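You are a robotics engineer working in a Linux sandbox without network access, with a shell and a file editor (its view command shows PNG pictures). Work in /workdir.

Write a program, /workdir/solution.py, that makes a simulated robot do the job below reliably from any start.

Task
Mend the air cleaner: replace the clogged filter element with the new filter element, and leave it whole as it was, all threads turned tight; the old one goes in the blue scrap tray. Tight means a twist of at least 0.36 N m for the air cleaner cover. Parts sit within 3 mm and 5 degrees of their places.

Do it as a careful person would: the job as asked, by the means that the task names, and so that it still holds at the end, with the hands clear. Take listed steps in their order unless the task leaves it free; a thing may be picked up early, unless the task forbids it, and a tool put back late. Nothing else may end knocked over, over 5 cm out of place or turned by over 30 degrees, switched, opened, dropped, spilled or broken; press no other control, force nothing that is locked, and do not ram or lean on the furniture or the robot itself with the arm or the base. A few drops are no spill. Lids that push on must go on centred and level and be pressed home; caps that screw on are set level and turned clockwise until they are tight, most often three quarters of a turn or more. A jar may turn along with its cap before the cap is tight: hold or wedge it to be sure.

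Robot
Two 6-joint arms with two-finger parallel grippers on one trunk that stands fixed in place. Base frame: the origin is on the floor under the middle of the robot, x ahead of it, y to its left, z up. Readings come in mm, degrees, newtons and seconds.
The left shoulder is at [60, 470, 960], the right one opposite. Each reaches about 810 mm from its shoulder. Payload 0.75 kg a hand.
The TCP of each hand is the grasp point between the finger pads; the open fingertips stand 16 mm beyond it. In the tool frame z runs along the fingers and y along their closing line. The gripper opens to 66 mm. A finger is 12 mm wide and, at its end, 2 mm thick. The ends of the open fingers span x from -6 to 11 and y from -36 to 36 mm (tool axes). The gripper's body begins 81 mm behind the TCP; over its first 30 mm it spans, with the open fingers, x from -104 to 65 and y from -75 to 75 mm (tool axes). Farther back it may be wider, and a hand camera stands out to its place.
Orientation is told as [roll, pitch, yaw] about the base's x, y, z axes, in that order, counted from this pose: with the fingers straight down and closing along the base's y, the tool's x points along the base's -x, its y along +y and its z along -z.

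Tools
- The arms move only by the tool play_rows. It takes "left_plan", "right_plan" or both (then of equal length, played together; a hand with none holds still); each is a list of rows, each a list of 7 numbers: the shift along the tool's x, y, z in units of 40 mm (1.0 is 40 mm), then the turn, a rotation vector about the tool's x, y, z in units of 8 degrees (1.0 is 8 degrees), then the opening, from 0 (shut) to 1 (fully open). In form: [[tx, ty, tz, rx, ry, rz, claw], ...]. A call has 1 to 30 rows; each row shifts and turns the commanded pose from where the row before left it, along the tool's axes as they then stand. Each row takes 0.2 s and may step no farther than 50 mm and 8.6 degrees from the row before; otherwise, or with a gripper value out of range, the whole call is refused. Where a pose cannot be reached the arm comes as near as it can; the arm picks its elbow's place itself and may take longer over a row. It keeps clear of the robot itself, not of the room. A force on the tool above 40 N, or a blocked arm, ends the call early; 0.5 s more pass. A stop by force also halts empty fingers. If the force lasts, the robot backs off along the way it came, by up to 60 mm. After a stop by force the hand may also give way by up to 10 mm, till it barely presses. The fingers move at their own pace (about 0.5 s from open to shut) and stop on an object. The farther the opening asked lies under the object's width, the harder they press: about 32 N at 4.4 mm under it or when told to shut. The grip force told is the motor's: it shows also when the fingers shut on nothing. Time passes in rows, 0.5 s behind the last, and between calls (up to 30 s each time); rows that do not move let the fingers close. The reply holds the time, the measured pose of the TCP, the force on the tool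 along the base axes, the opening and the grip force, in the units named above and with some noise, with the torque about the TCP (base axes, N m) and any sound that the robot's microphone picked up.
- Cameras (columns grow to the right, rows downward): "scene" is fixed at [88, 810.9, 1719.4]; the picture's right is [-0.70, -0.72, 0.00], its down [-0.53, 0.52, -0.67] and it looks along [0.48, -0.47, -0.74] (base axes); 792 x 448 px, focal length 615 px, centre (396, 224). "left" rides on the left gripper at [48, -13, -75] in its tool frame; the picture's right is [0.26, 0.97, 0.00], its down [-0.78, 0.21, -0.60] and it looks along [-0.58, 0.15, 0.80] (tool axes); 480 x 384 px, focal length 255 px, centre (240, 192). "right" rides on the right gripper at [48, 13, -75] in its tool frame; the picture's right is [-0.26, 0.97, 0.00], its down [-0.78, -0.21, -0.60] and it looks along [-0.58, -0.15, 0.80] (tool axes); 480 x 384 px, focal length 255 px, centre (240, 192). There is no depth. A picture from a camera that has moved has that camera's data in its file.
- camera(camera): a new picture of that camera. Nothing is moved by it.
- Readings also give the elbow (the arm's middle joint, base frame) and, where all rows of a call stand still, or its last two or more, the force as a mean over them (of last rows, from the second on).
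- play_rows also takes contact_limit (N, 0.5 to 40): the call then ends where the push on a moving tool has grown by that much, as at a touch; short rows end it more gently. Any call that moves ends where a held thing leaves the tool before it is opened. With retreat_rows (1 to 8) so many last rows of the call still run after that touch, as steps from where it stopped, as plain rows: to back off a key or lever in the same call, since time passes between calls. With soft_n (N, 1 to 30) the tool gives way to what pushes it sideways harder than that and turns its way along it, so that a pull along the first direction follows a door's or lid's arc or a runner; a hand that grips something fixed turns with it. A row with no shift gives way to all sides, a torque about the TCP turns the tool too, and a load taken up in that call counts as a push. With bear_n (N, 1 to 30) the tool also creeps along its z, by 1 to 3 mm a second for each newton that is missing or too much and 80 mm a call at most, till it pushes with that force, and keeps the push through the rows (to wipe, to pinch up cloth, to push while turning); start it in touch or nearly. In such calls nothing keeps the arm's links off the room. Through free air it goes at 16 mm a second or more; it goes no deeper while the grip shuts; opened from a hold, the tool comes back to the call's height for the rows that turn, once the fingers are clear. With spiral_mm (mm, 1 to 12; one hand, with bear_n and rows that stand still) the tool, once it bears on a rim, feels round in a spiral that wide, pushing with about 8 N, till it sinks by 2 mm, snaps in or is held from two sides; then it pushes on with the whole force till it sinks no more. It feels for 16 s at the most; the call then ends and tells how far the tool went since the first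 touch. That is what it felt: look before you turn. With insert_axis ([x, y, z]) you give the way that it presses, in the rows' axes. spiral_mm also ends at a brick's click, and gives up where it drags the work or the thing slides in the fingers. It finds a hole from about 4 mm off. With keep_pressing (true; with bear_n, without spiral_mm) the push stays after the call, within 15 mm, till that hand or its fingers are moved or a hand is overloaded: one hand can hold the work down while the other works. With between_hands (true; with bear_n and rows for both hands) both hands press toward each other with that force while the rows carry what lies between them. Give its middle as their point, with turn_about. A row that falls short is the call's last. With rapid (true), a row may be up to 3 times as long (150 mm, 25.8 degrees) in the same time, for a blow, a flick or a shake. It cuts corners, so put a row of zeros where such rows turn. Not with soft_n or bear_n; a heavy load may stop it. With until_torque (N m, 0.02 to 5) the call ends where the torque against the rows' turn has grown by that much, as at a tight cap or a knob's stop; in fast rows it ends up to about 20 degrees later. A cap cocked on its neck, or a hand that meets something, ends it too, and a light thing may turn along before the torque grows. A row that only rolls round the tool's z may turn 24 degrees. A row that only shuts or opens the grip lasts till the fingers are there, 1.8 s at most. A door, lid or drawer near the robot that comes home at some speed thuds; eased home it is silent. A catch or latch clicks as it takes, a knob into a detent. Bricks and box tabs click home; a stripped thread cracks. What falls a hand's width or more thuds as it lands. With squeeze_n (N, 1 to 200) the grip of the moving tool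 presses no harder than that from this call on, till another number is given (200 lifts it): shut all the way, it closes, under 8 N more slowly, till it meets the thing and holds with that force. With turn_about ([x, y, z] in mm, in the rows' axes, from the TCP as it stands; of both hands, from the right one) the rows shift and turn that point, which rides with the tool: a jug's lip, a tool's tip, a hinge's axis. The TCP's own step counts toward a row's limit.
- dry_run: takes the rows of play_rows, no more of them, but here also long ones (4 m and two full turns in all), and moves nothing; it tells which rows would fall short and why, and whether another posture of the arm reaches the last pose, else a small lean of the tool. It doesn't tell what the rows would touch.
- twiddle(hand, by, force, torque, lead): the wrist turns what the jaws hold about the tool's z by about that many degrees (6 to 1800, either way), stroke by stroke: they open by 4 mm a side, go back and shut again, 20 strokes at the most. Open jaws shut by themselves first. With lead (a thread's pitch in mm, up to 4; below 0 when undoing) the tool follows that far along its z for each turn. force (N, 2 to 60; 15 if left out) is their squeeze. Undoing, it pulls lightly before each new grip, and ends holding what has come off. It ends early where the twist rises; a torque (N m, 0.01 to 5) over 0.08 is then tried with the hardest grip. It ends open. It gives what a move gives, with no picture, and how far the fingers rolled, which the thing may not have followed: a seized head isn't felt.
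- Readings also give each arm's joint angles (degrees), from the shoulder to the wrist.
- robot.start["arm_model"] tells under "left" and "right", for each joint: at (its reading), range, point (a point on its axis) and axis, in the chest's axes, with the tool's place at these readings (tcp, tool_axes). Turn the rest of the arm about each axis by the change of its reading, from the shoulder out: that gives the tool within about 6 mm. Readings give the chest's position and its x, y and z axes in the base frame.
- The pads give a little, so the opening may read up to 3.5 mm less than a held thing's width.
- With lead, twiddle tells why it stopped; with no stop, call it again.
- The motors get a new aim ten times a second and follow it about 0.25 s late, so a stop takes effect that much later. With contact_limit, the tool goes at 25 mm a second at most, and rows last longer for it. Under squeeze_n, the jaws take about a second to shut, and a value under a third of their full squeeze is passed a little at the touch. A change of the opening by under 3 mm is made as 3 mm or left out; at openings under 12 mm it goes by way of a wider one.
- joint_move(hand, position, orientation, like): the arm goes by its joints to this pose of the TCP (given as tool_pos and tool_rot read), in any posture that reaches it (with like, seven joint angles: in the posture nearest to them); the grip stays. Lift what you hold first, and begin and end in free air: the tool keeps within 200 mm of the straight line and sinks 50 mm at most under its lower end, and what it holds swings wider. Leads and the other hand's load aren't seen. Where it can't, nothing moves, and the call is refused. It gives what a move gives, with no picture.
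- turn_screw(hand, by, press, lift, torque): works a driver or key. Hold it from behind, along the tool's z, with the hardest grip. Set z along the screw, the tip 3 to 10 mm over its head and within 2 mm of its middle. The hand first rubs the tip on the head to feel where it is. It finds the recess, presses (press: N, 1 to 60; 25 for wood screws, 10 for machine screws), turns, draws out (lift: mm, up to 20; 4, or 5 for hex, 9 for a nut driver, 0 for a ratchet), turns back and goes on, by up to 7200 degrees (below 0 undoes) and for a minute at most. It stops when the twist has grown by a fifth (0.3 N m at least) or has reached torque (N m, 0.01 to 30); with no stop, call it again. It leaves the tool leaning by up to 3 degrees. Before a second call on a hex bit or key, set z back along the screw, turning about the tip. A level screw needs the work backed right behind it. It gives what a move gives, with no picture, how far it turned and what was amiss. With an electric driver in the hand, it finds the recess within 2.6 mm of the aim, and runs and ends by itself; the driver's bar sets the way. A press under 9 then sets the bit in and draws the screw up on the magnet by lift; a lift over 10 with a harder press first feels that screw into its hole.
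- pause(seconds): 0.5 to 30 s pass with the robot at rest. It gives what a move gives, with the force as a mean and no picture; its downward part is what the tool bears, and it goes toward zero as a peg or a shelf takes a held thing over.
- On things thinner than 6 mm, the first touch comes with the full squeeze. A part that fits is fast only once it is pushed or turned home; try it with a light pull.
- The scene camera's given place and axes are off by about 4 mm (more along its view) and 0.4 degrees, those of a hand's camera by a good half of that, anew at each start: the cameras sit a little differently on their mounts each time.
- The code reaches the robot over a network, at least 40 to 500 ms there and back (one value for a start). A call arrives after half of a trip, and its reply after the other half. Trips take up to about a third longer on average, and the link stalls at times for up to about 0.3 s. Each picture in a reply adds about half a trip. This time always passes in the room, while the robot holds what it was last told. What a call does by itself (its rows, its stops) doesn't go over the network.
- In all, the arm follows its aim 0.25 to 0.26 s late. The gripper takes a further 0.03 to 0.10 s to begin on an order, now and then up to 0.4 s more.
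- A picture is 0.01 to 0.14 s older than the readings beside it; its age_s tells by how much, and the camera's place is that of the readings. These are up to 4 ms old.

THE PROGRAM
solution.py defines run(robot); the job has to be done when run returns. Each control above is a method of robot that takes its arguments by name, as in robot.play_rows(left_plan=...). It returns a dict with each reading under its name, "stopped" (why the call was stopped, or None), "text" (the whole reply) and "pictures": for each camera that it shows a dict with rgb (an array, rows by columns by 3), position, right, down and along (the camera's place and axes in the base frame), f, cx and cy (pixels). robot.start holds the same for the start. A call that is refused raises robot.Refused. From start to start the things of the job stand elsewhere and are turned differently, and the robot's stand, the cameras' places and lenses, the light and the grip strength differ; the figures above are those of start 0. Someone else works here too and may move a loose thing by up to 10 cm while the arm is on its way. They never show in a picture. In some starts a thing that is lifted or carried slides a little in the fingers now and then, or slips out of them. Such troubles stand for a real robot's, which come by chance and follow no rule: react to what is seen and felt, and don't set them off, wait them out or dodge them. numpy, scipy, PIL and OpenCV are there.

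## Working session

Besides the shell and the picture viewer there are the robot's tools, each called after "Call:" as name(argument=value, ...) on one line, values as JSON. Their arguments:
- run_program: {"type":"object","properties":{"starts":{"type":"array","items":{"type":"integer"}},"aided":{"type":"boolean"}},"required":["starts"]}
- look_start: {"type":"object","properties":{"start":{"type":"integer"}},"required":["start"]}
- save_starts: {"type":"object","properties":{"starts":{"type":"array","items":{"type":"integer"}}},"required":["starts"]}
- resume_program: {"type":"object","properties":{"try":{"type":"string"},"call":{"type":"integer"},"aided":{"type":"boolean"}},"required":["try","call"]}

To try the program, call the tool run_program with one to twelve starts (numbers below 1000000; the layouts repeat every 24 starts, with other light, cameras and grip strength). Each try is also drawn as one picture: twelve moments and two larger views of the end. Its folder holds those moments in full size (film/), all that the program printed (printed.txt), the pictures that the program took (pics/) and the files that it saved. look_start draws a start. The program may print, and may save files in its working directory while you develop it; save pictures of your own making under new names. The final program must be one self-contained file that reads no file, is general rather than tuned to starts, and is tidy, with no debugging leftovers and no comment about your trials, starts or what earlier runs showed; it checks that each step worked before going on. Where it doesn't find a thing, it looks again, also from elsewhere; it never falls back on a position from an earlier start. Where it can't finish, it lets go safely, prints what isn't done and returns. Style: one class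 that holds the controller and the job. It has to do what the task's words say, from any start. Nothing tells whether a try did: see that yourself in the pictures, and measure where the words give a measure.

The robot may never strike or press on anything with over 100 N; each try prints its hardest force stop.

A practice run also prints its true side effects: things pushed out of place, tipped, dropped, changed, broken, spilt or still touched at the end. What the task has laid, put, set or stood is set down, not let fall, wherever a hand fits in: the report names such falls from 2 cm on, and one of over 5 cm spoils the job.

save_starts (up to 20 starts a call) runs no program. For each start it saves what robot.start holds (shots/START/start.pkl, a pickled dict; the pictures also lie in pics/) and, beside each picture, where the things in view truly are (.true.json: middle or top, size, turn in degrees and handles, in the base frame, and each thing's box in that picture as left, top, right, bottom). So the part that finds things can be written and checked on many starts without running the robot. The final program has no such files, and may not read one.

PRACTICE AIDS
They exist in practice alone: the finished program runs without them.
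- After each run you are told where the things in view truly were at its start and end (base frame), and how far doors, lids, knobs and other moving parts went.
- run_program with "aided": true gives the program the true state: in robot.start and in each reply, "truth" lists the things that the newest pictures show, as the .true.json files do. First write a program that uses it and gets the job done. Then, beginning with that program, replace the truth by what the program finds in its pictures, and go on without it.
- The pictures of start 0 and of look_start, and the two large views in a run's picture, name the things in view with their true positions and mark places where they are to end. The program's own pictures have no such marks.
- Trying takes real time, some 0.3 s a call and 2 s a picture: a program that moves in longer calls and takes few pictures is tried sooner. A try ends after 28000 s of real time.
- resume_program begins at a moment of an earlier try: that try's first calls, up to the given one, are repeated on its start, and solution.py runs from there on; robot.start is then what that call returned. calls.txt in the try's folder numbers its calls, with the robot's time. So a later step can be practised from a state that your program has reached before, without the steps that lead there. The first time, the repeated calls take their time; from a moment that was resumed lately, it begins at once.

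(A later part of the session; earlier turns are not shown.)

```bash
cd /workdir; cat dev/vis0.py; cat dev/dims.py; cat dev/mont.py; cat dev/base.py; tail -80 solution.py
```

```text
import numpy as np, cv2
from scipy.spatial.transform import Rotation as Rot
from scipy.ndimage import map_coordinates
np.set_printoptions(precision=2, suppress=True, linewidth=200)
def rings(*rz):
    a=np.linspace(0,2*np.pi,96,endpoint=False)
    return np.concatenate([np.c_[r*np.cos(a),r*np.sin(a),np.full(96,z)] for r,z in rz])
def rbox(hx,hy,z0,z1,r):
    k=np.arange(120)+.5; z=1-k/60; s=np.c_[np.sqrt(1-z*z)*np.cos(2.4*k),np.sqrt(1-z*z)*np.sin(2.4*k),z]
    return np.concatenate([s*r+[x*(hx-r),y*(hy-r),z] for x in(-1,1) for y in(-1,1) for z in(z0+r,z1-r)])
def proj(f,q): return q[:,:2]/np.maximum(q[:,2:],5)*f+[239.5,191.5]
def outline(parts,c,A,f,mask,step=3):
    mask=mask.copy(); out=[]
    for k,(pts,sign) in enumerate(parts):
        uv=proj(f,pts@A.T+c)
        loop=cv2.convexHull(uv.astype(np.float32),returnPoints=False)[:,0]; loop=np.r_[loop,loop[0]]
        d=np.diff(uv[loop],axis=0); l=np.linalg.norm(d,axis=1); s=np.r_[0,np.cumsum(l)]
        t=np.arange(0,s[-1],step); i=np.searchsorted(s,t,'right')-1; w=((t-s[i])/l[i])
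        P=pts[loop[i]]*(1-w[:,None])+pts[loop[i+1]]*w[:,None]
        n=np.c_[d[i,1],-d[i,0]]/l[i,None]; u=proj(f,P@A.T+c)
        ok=(u>3).all(1)&(u<[476,380]).all(1)&(sign!=0)
        ok[ok]=mask[u[ok,1].round().astype(int),u[ok,0].round().astype(int)]==0
        out.append(np.c_[P,n*sign,np.full(len(P),k),loop[i],loop[i+1],w][ok])
        poly=uv[loop].round().astype(np.int32)
        cv2.fillConvexPoly(mask,poly,1); cv2.polylines(mask,[poly],True,1,5)
    return np.concatenate(out)
def edges(rgb,u,n,reach):
    s=np.arange(-reach-3,reach+3.01,.5)
    g=(u[:,None]+s[:,None]*n[:,None]).astype(np.float32)
    c=cv2.remap(rgb,g[...,0],g[...,1],cv2.INTER_LINEAR,borderMode=cv2.BORDER_REPLICATE)
    a=np.log((c[...,0]+12)/(c[...,1]+12))
    drop=(a[:,4:-8]+a[:,2:-10]-a[:,8:-4]-a[:,10:-2])/2
    i=(drop*np.exp(-.5*(s[6:-6]/reach)**2)).argmax(1); N=np.arange(len(u)); st=drop[N,i]; i=i+6
    k=np.exp(a[N,i+5]); lin=c[...,0]-k[:,None]*c[...,1]
    gr=lin[:,:-2]-lin[:,2:]
    j=i[:,None]-1+np.arange(-4,5); G=np.maximum(gr[N[:,None],j],0); G=np.maximum(G-.5*G.max(1,keepdims=True),0)+1e-9
    return (G*s[j+1]).sum(1)/G.sum(1),st
import pickle,sys
sys.path.insert(0,'dev')
from vis0 import *
from scipy.optimize import least_squares
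V,X=pickle.load(open('runs/004_start1/sfm2.pkl','rb'))
V=[v for v in V if v['nobs']>80 and v['i']!=48]
for c in('left','right'):
    mx=np.percentile(np.array([w['rgb'] for w in V if w['cam']==c]).max(3),90,axis=0)
    m=cv2.dilate((mx<110).astype(np.uint8),np.ones((7,7)))
    for v in V:
        if v['cam']==c: v['m']=m; v['F']=cv2.GaussianBlur(v['rgb'].astype(np.float32),(0,0),.6)
def cover(d): return [(rbox(d[0],d[1],d[2],d[3],d[4])[:,[1,0,2]],-1),(rings((d[5],66),(d[5],d[6])),-1),(rings((d[7],66),(d[8],d[9]),(d[8],d[10])),1),(rings((d[11],d[12]),(d[11],d[13])),-1)]
def elem(d): return [(rings((d[0],62),(d[0],d[1])),1),(rings((d[2],58),(d[2],4)),-1),(rings((d[0],d[3]),(d[0],d[4])),1)]
def hole(d): return [(rings((d[0],d[1])),-1)]
def run(model,c0,d0,name):
    x=np.r_[c0,d0].astype(float)
    for reach in(12,8,5,3,2,2):
        O=[]
        for v in V:
            A=v['Q'].T; c=A@(x[:3]-v['P'])
            if c[2]<60 or c[2]>330: continue
            o=outline(model(x[3:]),c,A,v['f'],v['m'])
            if len(o)<20: continue
            u=proj(v['f'],o[:,:3]@A.T+c); e,st=edges(v['F'],u,o[:,3:5],reach); ok=st>.1
            O.append((v,o[ok],(u+e[:,None]*o[:,3:5])[ok]))
        def f(y):
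            M=model(y[3:]); off=np.cumsum([0]+[len(p) for p,s in M]); Pn=np.concatenate([p for p,s in M]); r=[]
            for v,o,t in O:
                k=off[o[:,5].astype(int)]; P=Pn[k+o[:,6].astype(int)]*(1-o[:,8:])+Pn[k+o[:,7].astype(int)]*o[:,8:]
                r.append(((proj(v['f'],(P+y[:3]-v['P'])@v['Q'])-t)*o[:,3:5]).sum(1))
            return np.concatenate(r+[(y[3:]-d0)*(reach/2)**2/4])
        x=least_squares(f,x,loss='cauchy',f_scale=reach/4).x
        print(name,reach,x,np.median(np.abs(f(x))))
    ims=[]
    for v,o,t in O[::max(1,len(O)//6)][:6]:
        u=proj(v['f'],(o[:,:3]+x[:3]-v['P'])@v['Q']); c=(u.max(0)+u.min(0))/2; s=380/np.ptp(u,axis=0).max()
        im=cv2.warpAffine(v['rgb'][:,:,::-1],np.array([[s,0,200-s*c[0]],[0,s,200-s*c[1]]]),(400,400),flags=cv2.INTER_CUBIC)
        for p in u: cv2.circle(im,tuple(((p-c)*s+200).round().astype(int)),1,(0,255,0),-1)
        for p in t: cv2.circle(im,tuple(((p-c)*s+200).round().astype(int)),0,(255,255,255),-1)
        ims.append(im)
    return ims
a=run(cover,[370,40,858],[22,5.5,71,88,3,10,72,37.5,41,62.5,6,47,4,-6],'cover')
b=run(elem,[288,-180,742],[29,58,28,4,0],'elem')
ims=a+b
while len(ims)<12: ims.append(ims[0]*0)
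cv2.imwrite('dev/a.jpg',np.vstack([np.hstack(ims[i:i+4]) for i in(0,4,8)]),[1,92])
import sys,glob,cv2,numpy as np,os
# mont.py out cols scale files...
out,cols,sc=sys.argv[1],int(sys.argv[2]),float(sys.argv[3])
ims=[]
for f in sys.argv[4:]:
    im=cv2.imread(f); 
    w,h=int(480*sc),int(384*sc)
    k=min(w/im.shape[1],h/im.shape[0])
    im=cv2.resize(im,None,fx=k,fy=k,interpolation=cv2.INTER_CUBIC if k>1 else cv2.INTER_AREA)
    c=np.zeros((h,w,3),np.uint8); c[:im.shape[0],:im.shape[1]]=im[:h,:w]
    cv2.putText(c,os.path.basename(f)[:-4],(5,15),0,.5,(0,255,255),1)
    ims.append(c)
while len(ims)%cols: ims.append(np.zeros_like(ims[0]))
cv2.imwrite(out,np.vstack([np.hstack(ims[i:i+cols]) for i in range(0,len(ims),cols)]),[cv2.IMWRITE_JPEG_QUALITY,92])
import pickle, numpy as np, cv2
from scipy.spatial.transform import Rotation as Rot
np.set_printoptions(precision=2, suppress=True, linewidth=200)
R0=np.diag([-1.,1,-1])
def rpy(r,p,y): return Rot.from_euler('xyz',[r,p,y],degrees=True).as_matrix()@R0
def to_rpy(R): return Rot.from_matrix(R@R0).as_euler('xyz',degrees=True)
class X:
    def __init__(s,robot):
        s.r=robot; s.last=robot.start; s.log=[]
        s.cmd={h:s.pose(h) for h in('left','right')}
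        s.claw={h:min(1,s.last[h+'_gripper_width']/66) for h in('left','right')}
    def pose(s,h): return np.array(s.last[h+'_tool_pos']),rpy(*s.last[h+'_tool_rot'])
    def rec(s,tag,o,h=None):
        if 'clock' in o and 'left_tool_pos' in o: s.last=o
        s.log.append((tag,h,{k:v for k,v in o.items()},dict(s.cmd)))
        if h:
            p,R=s.pose(h)
            print(len(s.log),tag,h,'t',o['clock'],'cmd',s.cmd[h][0],to_rpy(s.cmd[h][1]),'got',p,to_rpy(R),'F',o[h+'_wrist_force'],'T',o[h+'_wrist_torque'],'w',o[h+'_gripper_width'],o[h+'_finger_force'],'J',o[h+'_joint angles'],'stop',o['stopped'],list(o.get('pictures',{})))
        return o
    def save(s): pickle.dump(s.log,open('log.pkl','wb'))
    def go(s,h,p=None,R=None,claw=None,step=30,ang=8,hold=0,tag='go',**kw):
        p0,Ra=s.cmd[h]
        p=p0 if p is None else np.array(p,float); R=Ra if R is None else R
        if claw is not None: s.claw[h]=claw
        rv=Rot.from_matrix(Ra.T@R).as_rotvec()
        n=int(max(1,np.ceil(np.linalg.norm(p-p0)/step),np.ceil(np.degrees(np.linalg.norm(rv))/ang)))
        rows=[];Rc=Ra
        for i in range(n):
            rows.append([*(Rc.T@(p-p0)/n/40),*(np.degrees(rv)/n/8),s.claw[h]])
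            Rc=Rc@Rot.from_rotvec(rv/n).as_matrix()
        rows+=[[0]*6+[s.claw[h]]]*hold
        rows=[[float(v) for v in r] for r in rows]
        s.cmd[h]=(p,R)
        for i in range(0,len(rows),30):
            o=s.r.play_rows(**{h+'_plan':rows[i:i+30]},**kw)
            if o['stopped']: break
        return s.rec(tag,o,h)
    def cam(s,c,tag='cam'):
        return s.rec(tag,s.r.camera(camera=c))
SH={'left':np.array([60,470,960.]),'right':np.array([60,-470,960.])}
def lean(h,p,ln,roll=0,side=0):
    """tool leaning outward by ln, rolled about its own z; roll 0 = joint 7 at zero"""
    d=np.array(p)-SH[h]; az=np.degrees(np.arctan2(d[1],d[0]))
    return Rot.from_euler('z',az,degrees=True).as_matrix()@Rot.from_euler('yx',[-ln,side],degrees=True).as_matrix()@Rot.from_euler('z',roll,degrees=True).as_matrix()@R0
def reach(h,p,R): return np.linalg.norm(np.array(p)-200*R[:,2]-SH[h])
    def ik(s,h,p,R):
        w=p-200*R[:,2]-s.sh[h]; az=np.degrees(np.arctan2(w[1],w[0])); d=np.linalg.norm(w); el=np.degrees(np.arcsin(w[2]/d))
        up=el+np.degrees(np.arccos(np.clip((305.94**2+d*d-300**2)/(2*305.94*d),-1,1)))
        fo=el-np.degrees(np.arccos(np.clip((300**2+d*d-305.94**2)/(600*d),-1,1)))
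        M=(spin([0,0,az])@spin([0,-fo,0])).T@R@DOWN@spin([0,90,0])
        a,b,c=Rot.from_matrix(M).as_euler('XYX',degrees=True)
        if abs(a)>90: a,b,c=a-np.sign(a)*180,-b,c-np.sign(c)*180
        sg=-1 if h=='left' else 1
        return np.array([sg*az,78.69-up,up-fo+11.31,sg*a,b,sg*c])
    def tool(s,h):
        D,d=s.skew(h,np.delete(s.now[h+'_joint angles'],2)); p,R=s.read(h)
        return D@p+d,D@R
    def frame(s,h,p):
        d=p-s.sh[h]; return spin([0,0,np.degrees(np.arctan2(d[1],d[0]))])
    def pose(s,h,p,side,lean,roll): return s.frame(h,p)@Rot.from_euler('XYZ',[side,-lean,roll],degrees=True).as_matrix()@DOWN
    def angles(s,h,p,R): return Rot.from_matrix(s.frame(h,p).T@R@DOWN).as_euler('XYZ',degrees=True)*[1,-1,1]
    def rec(s,tag,o,h=None):
        if 'left_tool_pos' in o: s.now=o
        s.log.append((tag,h,dict(o),dict(s.cmd)))
        if h:
            p,R=s.tool(h)
            s.say(len(s.log),tag,h[0],'t',o['clock'],'at',p,s.angles(h,p,R),'lag',s.read(h)[0]-s.cmd[h][0],'F',o[h+'_wrist_force'],'T',o[h+'_wrist_torque'],'w',o[h+'_gripper_width'],o[h+'_finger_force'],o['stopped'] or '',*[l for l in o['text'].split('\n') if not l.startswith(('left','right','clock','chest'))])
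        return o
    def save(s): pickle.dump(s.log,open('log.pkl','wb'))
    def drive(s,h,p,R,step=30,turn=8,hold=0,tag='go',**kw):
        p0,Ra=s.cmd[h]; a0,a1=s.angles(h,p0,Ra),s.angles(h,p,R)
        n=int(max(1,np.ceil(np.linalg.norm(p-p0)/step),np.ceil((np.abs(a1-a0).sum()+np.linalg.norm(angle(s.frame(h,p).T@s.frame(h,p0)))*1.3)/turn)))
        path=[(p0,Ra)]+[(p0+(p-p0)*t,s.pose(h,p0+(p-p0)*t,*(a0+(a1-a0)*t))) for t in np.arange(1,n+1)/n]+[(p,R)]*hold
        rows=[[*map(float,A.T@(b-a)/40),*map(float,angle(A.T@B)/8),s.claw[h]] for (a,A),(b,B) in zip(path,path[1:])]
        s.cmd[h]=(p,R)
        for i in range(0,len(rows),30):
            o=s.r.play_rows(**{h+'_plan':rows[i:i+30]},**kw)
            if o['stopped']: s.now=o; s.cmd[h]=s.read(h); break
        return s.rec(tag,o,h)
    def aim(s,h,p,R):
        D,d=s.skew(h,s.ik(h,p,R)-s.off[h]); return D.T@(p-d),D.T@R
    def go(s,h,p,ang,**k):
        p=np.array(p,float); R=s.pose(h,p,*ang)
        if np.linalg.norm(p-200*R[:,2]-s.sh[h])>600: s.say('REACH',p)
        return s.drive(h,*s.aim(h,p,R),**k)
    def settle(s,h,p,ang,tol=.7,ztol=1.5,n=8):
        p=np.array(p,float); R=s.pose(h,p,*ang)
        for i in range(n):
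            a,A=s.tool(h); e=p-a; w=angle(R@A.T)
            if np.linalg.norm(e[:2])<tol and abs(e[2])<ztol and np.linalg.norm(w)<.7: break
            s.drive(h,s.cmd[h][0]+.7*e,spin(.7*w)@s.cmd[h][1],tag='settle')
    def shift(s,h,d,**k): return s.drive(h,s.cmd[h][0]+d,s.cmd[h][1],**k)
    def roll(s,h,deg,turn=12,tag='roll',**kw):
        n=int(np.ceil(abs(deg)/turn)); p,R=s.cmd[h]; s.cmd[h]=(p,R@spin([0,0,-deg]))
        o=s.r.play_rows(**{h+'_plan':[[0,0,0,0,0,-deg/n/8,s.claw[h]]]*n},**kw)
        if o['stopped']: s.now=o; s.cmd[h]=(p,R@spin([0,0,angle(R.T@s.read(h)[1])[2]]))
        return s.rec(tag,o,h)
    def grip(s,h,c,**k): s.claw[h]=c; return s.shift(h,0,tag='grip',**k)
    def cam(s,c): return s.rec('cam',s.r.camera(camera=c))
AM= b'\x80\x04\x95\xad\x06\x00\x00\x00\x00\x00\x00}\x94(\x8c\x04left\x94}\x94(\x8c\x02at\x94]\x94(G@I\x00\x00\x00\x00\x00\x00G@\x17\xeb\x85\x1e\xb8Q\xecG?\x84z\xe1G\xae\x14{G@S\rp\xa3\xd7\n=G?\xb1\xeb\x85\x1e\xb8Q\xecG@X\xac\xcc\xcc\xcc\xcc\xcdG@H\xe2\x8f\\(\xf5\xc3e\x8c\x05range\x94]\x94(]\x94(G\xc0e\xe0\x00\x00\x00\x00\x00G@e\xe0\x00\x00\x00\x00\x00e]\x94(G\xc0Z\x00\x00\x00\x00\x00\x00G@Q\x80\x00\x00\x00\x00\x00e]\x94(G\x00\x00\x00\x00\x00\x00\x00\x00G\x00\x00\x00\x00\x00\x00\x00\x00e]\x94(G@\x00\x00\x00\x00\x00\x00\x00G@f@\x00\x00\x00\x00\x00e]\x94(G\xc0e\xe0\x00\x00\x00\x00\x00G@e\xe0\x00\x00\x00\x00\x00e]\x94(G\xc0Z@\x00\x00\x00\x00\x00G@_\x80\x00\x00\x00\x00\x00e]\x94(G\xc0e\xe0\x00\x00\x00\x00\x00G@e\xe0\x00\x00\x00\x00\x00ee\x8c\x05point\x94]\x94(]\x94(G@N\x00\x00\x00\x00\x00\x00G@}`\x00\x00\x00\x00\x00G\xc0H\x00\x00\x00\x00\x00\x00e]\x94(G@N\x00\x00\x00\x00\x00\x00G@}`\x00\x00\x00\x00\x00G\x00\x00\x00\x00\x00\x00\x00\x00e]\x94(G@N\x00\x00\x00\x00\x00\x00G@}`\x00\x00\x00\x00\x00G\x00\x00\x00\x00\x00\x00\x00\x00e]\x94(G@]\x8c\xcc\xcc\xcc\xcc\xcdG@y\x0b33333G@rC33333e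]\x94(G@n\xb0\x00\x00\x00\x00\x00G@o\x1c\xcc\xcc\xcc\xcc\xcdG@s\xf4\xcc\xcc\xcc\xcc\xcde]\x94(G@sS33333G@e\xa0\x00\x00\x00\x00\x00G@t\xcefffffe]\x94(G@sA\x99\x99\x99\x99\x9aG@e\xc6fffffG@l\x86fffffee\x8c\x04axis\x94]\x94(]\x94(G\x00\x00\x00\x00\x00\x00\x00\x00G\x00\x00\x00\x00\x00\x00\x00\x00G\xbf\xf0\x00\x00\x00\x00\x00\x00e]\x94(G?\xe8\x83\x12n\x97\x8dPG?\xe4\x91\xd1N;\xcd6G\x00\x00\x00\x00\x00\x00\x00\x00e]\x94(G\x00\x00\x00\x00\x00\x00\x00\x00G\x00\x00\x00\x00\x00\x00\x00\x00G\x00\x00\x00\x00\x00\x00\x00\x00e]\x94(G?\xe8\x83\x12n\x97\x8dPG?\xe4\x91\xd1N;\xcd6G\x00\x00\x00\x00\x00\x00\x00\x00e]\x94(G\xbf\xe4a|\x1b\xdaQ\x1aG?\xe8H\xe8\xa7\x1d\xe6\x9bG\xbf\xc1a\xe4\xf7e\xfd\x8be]\x94(G?\xe8\x83\xe4%\xae\xe62G?\xe4\x90\xff\x97$tTG\xbfR\x05\xbc\x01\xa3n/e]\x94(G?\x86R\xbd<6\x114G\xbf\x86\xf0\x06\x8d\xb8\xba\xc7G?\xef\xff.H\xe8\xa7\x1eee\x8c\x06slides\x94]\x94(\x89\x89\x89\x89\x89\x89\x89e\x8c\x03tcp\x94]\x94(G@s1\x99\x99\x99\x99\x9aG@e\xe9\x99\x99\x99\x99\x9aG@`\xa6fffffe\x8c\ttool_axes\x94]\x94(]\x94(G\xbf\xef\xff.H\xe8\xa7\x1eG?j6\xe2\xeb\x1cC-G?\x84\xafO\r\x84M\x01e]\x94(G?k\x08\x9a\x02u%FG?\xef\xff.H\xe8\xa7\x1eG?\x86\xf0\x06\x8d\xb8\xba\xc7e]\x94(G\xbf\x84\xafO\r\x84M\x01G?\x86\xf0\x06\x8d\xb8\xba\xc7G\xbf\xef\xff.H\xe8\xa7\x1eeeu\x8c\x05right\x94}\x94(h\x03]\x94(G@Ne\x1e\xb8Q\xeb\x85G@3xQ\xeb\x85\x1e\xb8G\x00\x00\x00\x00\x00\x00\x00\x00G@L\x99\x99\x99\x99\x99\x9aG?\xb9\x99\x99\x99\x99\x99\x9aG@Z\x11G\xae\x14z\xe1G@NH\xf5\xc2\x8f\\)eh\x05]\x94(]\x94(G\xc0e\xe0\x00\x00\x00\x00\x00G@e\xe0\x00\x00\x00\x00\x00e]\x94(G\xc0Z\x00\x00\x00\x00\x00\x00G@Q\x80\x00\x00\x00\x00\x00e]\x94(G\x00\x00\x00\x00\x00\x00\x00\x00G\x00\x00\x00\x00\x00\x00\x00\x00e]\x94(G@\x00\x00\x00\x00\x00\x00\x00G@f@\x00\x00\x00\x00\x00e]\x94(G\xc0e\xe0\x00\x00\x00\x00\x00G@e\xe0\x00\x00\x00\x00\x00e]\x94(G\xc0Z@\x00\x00\x00\x00\x00G@_\x80\x00\x00\x00\x00\x00e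]\x94(G\xc0e\xe0\x00\x00\x00\x00\x00G@e\xe0\x00\x00\x00\x00\x00eeh\x0e]\x94(]\x94(G@N\x00\x00\x00\x00\x00\x00G\xc0}`\x00\x00\x00\x00\x00G\xc0H\x0c\xcc\xcc\xcc\xcc\xcde]\x94(G@N\x00\x00\x00\x00\x00\x00G\xc0}`\x00\x00\x00\x00\x00G\x00\x00\x00\x00\x00\x00\x00\x00e]\x94(G@N\x00\x00\x00\x00\x00\x00G\xc0}`\x00\x00\x00\x00\x00G\x00\x00\x00\x00\x00\x00\x00\x00e]\x94(G@a\x06fffffG\xc0t\xdb33333G@pp\x00\x00\x00\x00\x00e]\x94(G@l\xe333333G\xc0d|\xcc\xcc\xcc\xcc\xcdG@sQ\x99\x99\x99\x99\x9ae]\x94(G@qi\x99\x99\x99\x99\x9aG\xc0S\xb9\x99\x99\x99\x99\x9aG@t\xc333333e]\x94(G@qY\x99\x99\x99\x99\x9aG\xc0T\x1333333G@lp\x00\x00\x00\x00\x00eeh\x17]\x94(]\x94(G\x00\x00\x00\x00\x00\x00\x00\x00G\x00\x00\x00\x00\x00\x00\x00\x00G?\xf0\x00\x00\x00\x00\x00\x00e]\x94(G\xbf\xeb\xee\xcb\xfb\x15\xb5tG?\xdf9\xc0\xeb\xed\xfaDG\x00\x00\x00\x00\x00\x00\x00\x00e]\x94(G\x00\x00\x00\x00\x00\x00\x00\x00G\x00\x00\x00\x00\x00\x00\x00\x00G\x00\x00\x00\x00\x00\x00\x00\x00e]\x94(G\xbf\xeb\xee\xcb\xfb\x15\xb5tG?\xdf9\xc0\xeb\xed\xfaDG\x00\x00\x00\x00\x00\x00\x00\x00e]\x94(G?\xdec\x1f\x8a\t\x02\xdeG?\xeb-w1\x8f\xc5\x05G?\xcd\x84M\x01:\x92\xa3e]\x94(G\xbf\xeb\xf0oiDg8G?\xdf4\xd6\xa1a\xe4\xf7G?[\xdaQ\x19\xce\x07_e]\x94(G\xbf\x83@N\xa4\xa8\xc1UG\xbf\x8bqu\x8e!\x96SG\xbf\xef\xff.H\xe8\xa7\x1eeeh ]\x94(\x89\x89\x89\x89\x89\x89\x89eh"]\x94(G@qL\xcc\xcc\xcc\xcc\xcdG\xc0TffffffG@`\x90\x00\x00\x00\x00\x00eh$]\x94(]\x94(G\xbf\xf0\x00\x00\x00\x00\x00\x00G\xbfl\xac\x081&\xe9yG?\x81\xd1N;\xcd5\xa8e]\x94(G\xbfm}\xbfH\x7f\xcb\x92G?\xef\xff.H\xe8\xa7\x1eG\xbf\x8b=\x07\xc8K]\xcce]\x94(G\xbf\x81\x9c\xe0u\xf6\xfd"G\xbf\x8bqu\x8e!\x96SG\xbf\xef\xff.H\xe8\xa7\x1eeeuu.'
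def down(x,h,n,d=2.5,f=10):
    for i in range(n):
        o=x.shift(h,[0,0,-d],step=2.5,tag='down')
        if o[h+'_wrist_force'][2]>f: break
def run(robot):
    x=X(robot); c=np.array([364,42,855.8]); h='left'; e=np.array([284.6,-177.6,741.5])
    x.go(h,[448,312,815],[0,0,0]); x.cam(h); down(x,h,10,4)
    x.grip(h,1); x.shift(h,[0,0,70]); x.cam(h)
    x.go(h,[330,300,1000],[0,0,0])
    h='right'; A=[0,30,0]
    x.go(h,[280,-180,950],[0,20,0])
    z=x.pose(h,e,*A)[:,2]; g=e+[0,0,44]
    x.go(h,g-70*z,A); x.cam(h); x.go(h,g-45*z,A); x.settle(h,g-45*z,A,ztol=4); x.cam(h)
    x.shift(h,45*z,step=5); x.settle(h,g,A,ztol=3); x.cam(h)
    x.grip(h,0,squeeze_n=15); x.cam(h)
    x.shift(h,[0,0,40]); x.cam(h)
    x.go(h,[300,-140,990],A); x.cam(h)
    x.go(h,c+[0,0,135],A); x.settle(h,c+[0,0,130],A,ztol=6,tol=1.5); x.cam(h)
    x.go('left',[310,130,920],[0,25,0]); x.cam('left')
    x.shift(h,[0,0,(c+[0,0,62]-x.tool(h)[0])[2]],step=5); x.settle(h,c+[0,0,58],A,ztol=4); x.cam(h); x.cam('left')
    down(x,h,12); x.cam(h); x.cam('left')
    x.grip(h,1); x.cam(h); x.shift(h,-80*x.tool(h)[1][:,2],step=10); x.cam(h); x.cam('left')
    x.go(h,[300,-140,990],[0,20,0]); x.cam(h)
    x.go('left',c+[0,0,120],[0,0,0]); x.cam('left')
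    x.save()
```

```bash
cd /workdir; ls runs/008_start1/pics runs/009_start1/pics runs/004_start1/pics | head -150; cat runs/009_start1/out.txt | cut -c1-220 | tail -70
```

```text
runs/004_start1/pics:
000_left.json
000_left.png
000_right.json
000_right.png
000_scene.json
000_scene.png
001_right.json
001_right.png
002_left.json
002_left.png
006_left.json
006_left.png
008_left.json
008_left.png
010_left.json
010_left.png
013_left.json
013_left.png
015_left.json
015_left.png
017_left.json
017_left.png
020_left.json
020_left.png
022_left.json
022_left.png
024_left.json
024_left.png
027_left.json
027_left.png
029_left.json
029_left.png
031_left.json
031_left.png
034_left.json
034_left.png
036_left.json
036_left.png
039_left.json
039_left.png
041_left.json
041_left.png
043_left.json
043_left.png
045_left.json
045_left.png
048_left.json
048_left.png
050_left.json
050_left.png
052_left.json
052_left.png
054_left.json
054_left.png
057_left.json
057_left.png
059_left.json
059_left.png
061_left.json
061_left.png
064_left.json
064_left.png
066_left.json
066_left.png
068_left.json
068_left.png
071_left.json
071_left.png
073_left.json
073_left.png
077_right.json
077_right.png
079_right.json
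079_right.png
081_right.json
081_right.png
084_right.json
084_right.png
086_right.json
086_right.png
088_right.json
088_right.png
091_right.json
091_right.png
093_right.json
093_right.png
095_right.json
095_right.png
098_right.json
098_right.png
100_right.json
100_right.png
102_right.json
102_right.png
104_right.json
104_right.png
107_right.json
107_right.png
109_right.json
109_right.png
111_right.json
111_right.png
114_right.json
114_right.png
116_right.json
116_right.png
117_scene.json
117_scene.png

runs/008_start1/pics:
139_left.json
139_left.png
142_right.json
142_right.png
145_left.json
145_left.png
155_left.json
155_left.png
159_left.json
159_left.png
162_right.json
162_right.png
164_right.json
164_right.png
167_right.json
167_right.png
169_right.json
169_right.png
171_left.json
171_left.png
175_left.json
175_left.png
179_left.json
179_left.png
181_left.json
181_left.png
188_left.json
188_left.png
189_right.json
189_right.png
191_left.json
191_left.png
193_right.json
193_right.png
195_right.json
195_right.png
198_right.json
198_right.png
200_right.json
1 go l t 189.6 at [454.9 308.6 824. ] [-0.3  1.6 -0. ] lag [ 6.8 -3.4  9.3] F [1.3, -1.1, 2.1] T [0.02, 0.17, 0.05] w 56.3 12.5 
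3 down l t 190.8 at [454.  309.1 819. ] [-0.3  1.5 -0. ] lag [ 5.9 -2.9  8.3] F [0.5, 0.6, 3.2] T [0.0, 0.21, 0.03] w 56.3 13.2 
4 down l t 191.8 at [454.1 309.1 815.8] [-0.2  1.6 -0. ] lag [ 5.9 -3.   9.2] F [1.8, -1.6, 3.1] T [0.03, 0.15, 0.08] w 56.3 12.7 
5 down l t 192.9 at [454.4 308.8 811.7] [-0.2  1.6  0. ] lag [ 6.2 -3.3  9.1] F [1.5, -0.8, 3.4] T [0.01, 0.21, 0.07] w 56.3 12.9 
6 down l t 193.9 at [454.1 309.1 806.9] [-0.3  1.4 -0. ] lag [ 6.  -3.   8.2] F [-0.6, 0.8, 3.0] T [0.02, 0.17, 0.07] w 56.3 13.1 
7 down l t 194.9 at [454.7 309.1 803.1] [-0.2  1.5 -0. ] lag [ 6.5 -3.   8.5] F [1.7, -0.7, 2.4] T [0.02, 0.19, 0.03] w 56.3 13.0 
8 down l t 195.9 at [454.9 308.9 799.9] [-0.3  1.5 -0. ] lag [ 6.7 -3.2  9.3] F [0.7, -0.6, 2.6] T [0.02, 0.22, 0.07] w 56.3 13.0 
9 down l t 197.0 at [455.9 308.6 798.1] [-0.2  1.8 -0. ] lag [ 7.7 -3.6 11.5] F [1.0, 0.5, 7.2] T [0.11, 0.27, 0.03] w 56.3 13.0 
10 down l t 198.0 at [457.9 307.8 796.2] [-0.2  2.3 -0.1] lag [ 9.7 -4.5 13.7] F [1.2, 0.3, 7.9] T [0.11, 0.28, 0.04] w 56.3 13.3 
11 down l t 199.1 at [458.4 307.7 794.9] [-0.2  2.5 -0.1] lag [10.1 -4.6 16.5] F [-1.8, 0.6, 14.3] T [0.08, 0.32, 0.03] w 56.7 13.2 
12 grip l t 200.1 at [455.7 309.1 787.9] [-0.1  1.6 -0.2] lag [ 7.4 -3.2  9.3] F [0.8, 0.0, 3.1] T [-0.01, 0.17, 0.03] w 66.1 0.1 
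13 go l t 201.3 at [446.9 312.2 841.9] [-0.1 -0.3 -0.2] lag [-1.   0.5 -7.2] F [-0.2, -0.8, -5.9] T [-0.04, -0.15, 0.0] w 66.1 0.1 
15 go l t 203.6 at [ 334.7  300.5 1001.9] [ 0.3  1.1 -0.2] lag [4.7 0.4 2.2] F [7.3, -4.5, 1.0] T [-0.14, -0.08, 0.0] w 66.1 0.1 
16 go r t 205.7 at [ 279.4 -178.7  943.3] [ 0.  20.   0.3] lag [-0.7  1.3 -6.8] F [4.6, 5.6, -0.2] T [0.17, -0.08, 0.02] w 66.1 0.1 
17 go r t 207.2 at [ 264.9 -204.8  846.1] [ 0.2 30.2  0.9] lag [ 1.8  0.5 -0.1] F [0.2, 0.7, 4.0] T [-0.12, 0.04, 0.04] w 66.1 0.1 
19 go r t 208.2 at [ 269.  -198.6  821.3] [ 0.1 29.7  0.4] lag [-1.7 -3.3 -3.2] F [-2.9, -3.9, 2.3] T [-0.12, 0.13, -0.04] w 66.1 0.2 
20 settle r t 209.0 at [ 271.  -195.9  822.5] [ 0.1 30.   0.6] lag [-1.1 -2.8 -4.2] F [-3.2, -4.1, 0.8] T [0.15, -0.14, 0.05] w 66.1 0.0 
22 go r t 211.6 at [ 285.7 -176.1  786.3] [ 0.1 30.2  0.9] lag [-0.5 -0.6 -1.7] F [-2.8, -3.7, 5.3] T [-0.23, 0.1, -0.03] w 66.1 0.1 
23 settle r t 212.5 at [ 286.2 -175.9  786.2] [ 0.  30.3  0.5] lag [ 0.8  0.6 -1.2] F [-0.3, -1.2, 4.6] T [-0.34, 0.01, 0.09] w 66.1 0.1 
24 settle r t 213.3 at [ 287.1 -175.3  786.3] [-0.  30.6 -0.1] lag [ 2.9  2.4 -0.6] F [1.7, 1.0, 4.3] T [-0.28, 0.08, 0.09] w 66.1 0.1 
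25 settle r t 214.2 at [ 286.2 -176.   785.9] [-0.  30.3  0.4] lag [ 3.7  3.4 -0.4] F [1.6, 1.7, 2.0] T [-0.2, -0.04, 0.13] w 66.1 0.1 
26 settle r t 215.1 at [ 285.8 -176.4  785.6] [-0.1 30.2  0.7] lag [ 4.4  4.  -0.4] F [3.4, 1.5, 2.4] T [-0.16, -0.2, 0.16] w 66.1 0.0 
27 settle r t 215.9 at [ 285.8 -176.1  785.7] [ 0.  30.2  0.7] lag [ 5.2  5.1 -0.3] F [4.2, 4.2, 3.4] T [-0.16, -0.2, 0.12] w 66.1 0.0 
28 settle r t 216.8 at [ 284.2 -177.6  785. ] [-0.1 30.   0. ] lag [ 4.5  4.7 -0.9] F [2.6, 3.5, 2.8] T [-0.34, -0.11, 0.1] w 66.1 0.0 
30 grip r t 221.2 at [ 281.8 -181.1  783.2] [-0.1 29.3 -2. ] lag [ 2.1  1.2 -2.7] F [-0.4, -1.4, 3.3] T [-0.12, 0.01, 0.06] w 0.0 3.0 
32 go r t 222.5 at [ 276.8 -184.7  813.7] [ 0.  28.1 -1.8] lag [ -2.6  -2.5 -12.1] F [-0.4, 0.1, -6.3] T [0.13, -0.1, 0.04] w 0.0 2.6 
34 go r t 224.5 at [ 299.9 -140.9  975.6] [ 0.3 28.7  0.6] lag [ -0.1  -0.9 -14.5] F [0.6, 0.8, -5.4] T [0.09, -0.13, 0.03] w 0.0 2.7 
36 go r t 226.7 at [360.3  39.4 985.3] [-0.2 29.8  0.2] lag [-3.8 -2.5 -5.5] F [-5.9, -9.6, -3.5] T [0.14, -0.1, 0.02] w 0.0 2.5 
37 settle r t 227.5 at [362.3  43.3 985.4] [-0.2 29.8  0.2] lag [-4.3 -0.5 -5.8] F [-6.6, -9.9, -1.8] T [0.18, -0.15, 0.03] w 0.0 2.5 
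38 settle r t 228.4 at [364.3  42.4 985.1] [-0.1 29.7  0.2] lag [-3.5 -0.5 -6.4] F [-6.5, -10.8, -1.4] T [0.17, -0.15, 0.0] w 0.0 2.6 
40 go l t 230.6 at [311.8 130.1 927.8] [ 1.  26.5 -0.1] lag [ 1.4 -0.1  8.1] F [0.4, -0.9, 3.5] T [0.14, 0.03, 0.01] w 66.1 0.0 
42 go r t 234.2 at [368.1  43.6 924.3] [-0.  30.3  0.1] lag [0.  0.9 0.3] F [1.1, 1.3, 4.4] T [-0.21, 0.09, 0.0] w 0.0 2.5 
43 settle r t 235.1 at [369.3  40.4 915.8] [-0.1 30.3  0. ] lag [ 4.  -1.2 -0.9] F [1.2, 0.1, 4.8] T [-0.16, 0.1, -0.01] w 0.0 3.1 
44 settle r t 236.0 at [369.1  39.3 913.8] [ 0.1 30.2 -0.1] lag [ 7.6 -3.5 -1.5] F [1.3, -2.1, 3.6] T [0.15, -0.12, -0.01] w 0.0 2.6 
45 settle r t 236.8 at [368.8  38.3 913.5] [ 0.  29.9 -0.2] lag [10.9 -6.3 -1.8] F [-1.2, -7.4, 1.8] T [0.26, -0.03, 0.01] w 0.0 2.6 
46 settle r t 237.6 at [368.7  38.3 913.6] [-0.2 29.8  0.1] lag [14.1 -8.9 -1.9] F [-0.8, -7.4, 1.3] T [0.18, -0.05, -0.06] w 0.0 2.5 
47 settle r t 238.4 at [368.7  38.3 913.6] [-0.2 29.8  0.2] lag [ 17.4 -11.4  -2. ] F [-1.6, -10.9, 1.3] T [0.2, -0.14, -0.01] w 0.0 2.7 
48 settle r t 239.3 at [368.7  38.4 913.6] [-0.1 29.8  0.2] lag [ 20.8 -13.9  -2.1] F [-1.2, -10.0, 2.4] T [0.18, -0.2, 0.04] w 0.0 2.4 
49 settle r t 240.1 at [368.8  38.7 913.5] [-0.1 29.8  0.3] lag [ 24.2 -16.2  -2.3] F [1.4, -8.4, 6.6] T [-0.19, 0.12, 0.07] w 0.0 2.4 
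50 settle r t 241.0 at [368.8  38.7 913.6] [-0.2 29.8  0. ] lag [ 27.6 -18.4  -2.4] F [3.0, -6.9, 7.3] T [-0.19, 0.09, 0.07] w 0.0 3.1 
53 down r t 242.2 at [369.   38.8 913.5] [-0.1 29.9  0.3] lag [ 27.8 -18.3  -0. ] F [3.4, -7.3, 9.8] T [-0.16, 0.12, 0.15] w 0.0 2.7 
54 down r t 243.0 at [369.5  39.3 913.5] [-0.  30.1  0.5] lag [ 28.2 -17.9   2.5] F [2.2, -7.6, 11.2] T [-0.13, 0.14, 0.15] w 0.0 2.6 
57 grip r t 244.6 at [397.   21.6 914.3] [-0.5 30.2  1.6] lag [ 55.8 -35.9   3.3] F [4.5, -18.8, 11.2] T [0.41, 0.39, 0.58] w 64.0 0.0 
59 go r t 247.0 at [318.8  24.3 963.9] [ 0.2 29.1 -1. ] lag [  0.8   0.6 -16.1] F [5.0, 10.3, -0.5] T [0.24, -0.04, 0.01] w 66.1 0.0 
62 go r t 249.2 at [ 302.  -137.1  982.2] [ 0.2 19.6  0.6] lag [ 2.   2.9 -7.9] F [6.2, 7.0, -0.4] T [0.2, -0.1, 0.04] w 66.1 0.1 
64 go l t 250.8 at [362.7  43.5 979.1] [1.1 0.9 0. ] lag [-1.3  1.4  3.6] F [-7.0, 10.4, -3.0] T [-0.03, 0.0, -0.02] w 66.1 0.0 
```

View /workdir/start0/pics/000_scene.png

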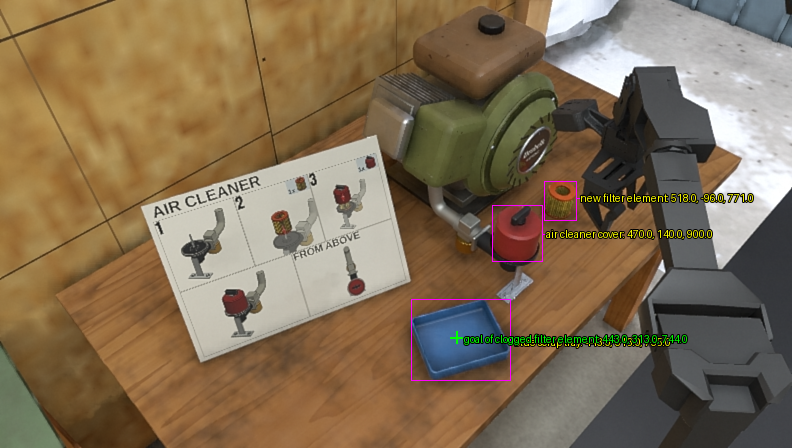

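```bash
cd /workdir; python dev/mont.py dev/a.jpg 4 1 $(ls runs/008_start1/pics/*.png | head -12); python dev/mont.py dev/b.jpg 4 1 $(ls runs/009_start1/pics/*.png | tail -16 | head -12); ls runs/009_start1/pics runs/007_start1/pics runs/006_start1/pics | grep png | tr '\n' ' '
```

```text
000_left.png 000_right.png 000_scene.png 003_left.png 006_left.png 008_left.png 010_left.png 012_left.png 014_right.png 017_right.png 019_right.png 021_right.png 023_right.png 026_left.png 032_left.png 036_left.png 038_left.png 046_left.png 052_left.png 057_left.png 073_left.png 078_left.png 088_left.png 093_right.png 127_left.png 128_right.png 131_right.png 133_right.png 135_right.png 137_right.png 138_left.png 139_scene.png 202_left.png 215_left.png 220_right.png 223_right.png 232_right.png 234_right.png 236_right.png 238_right.png 243_right.png 245_left.png 256_right.png 257_left.png 260_right.png 261_left.png 263_right.png 265_right.png 266_left.png 268_right.png 270_left.png 
```

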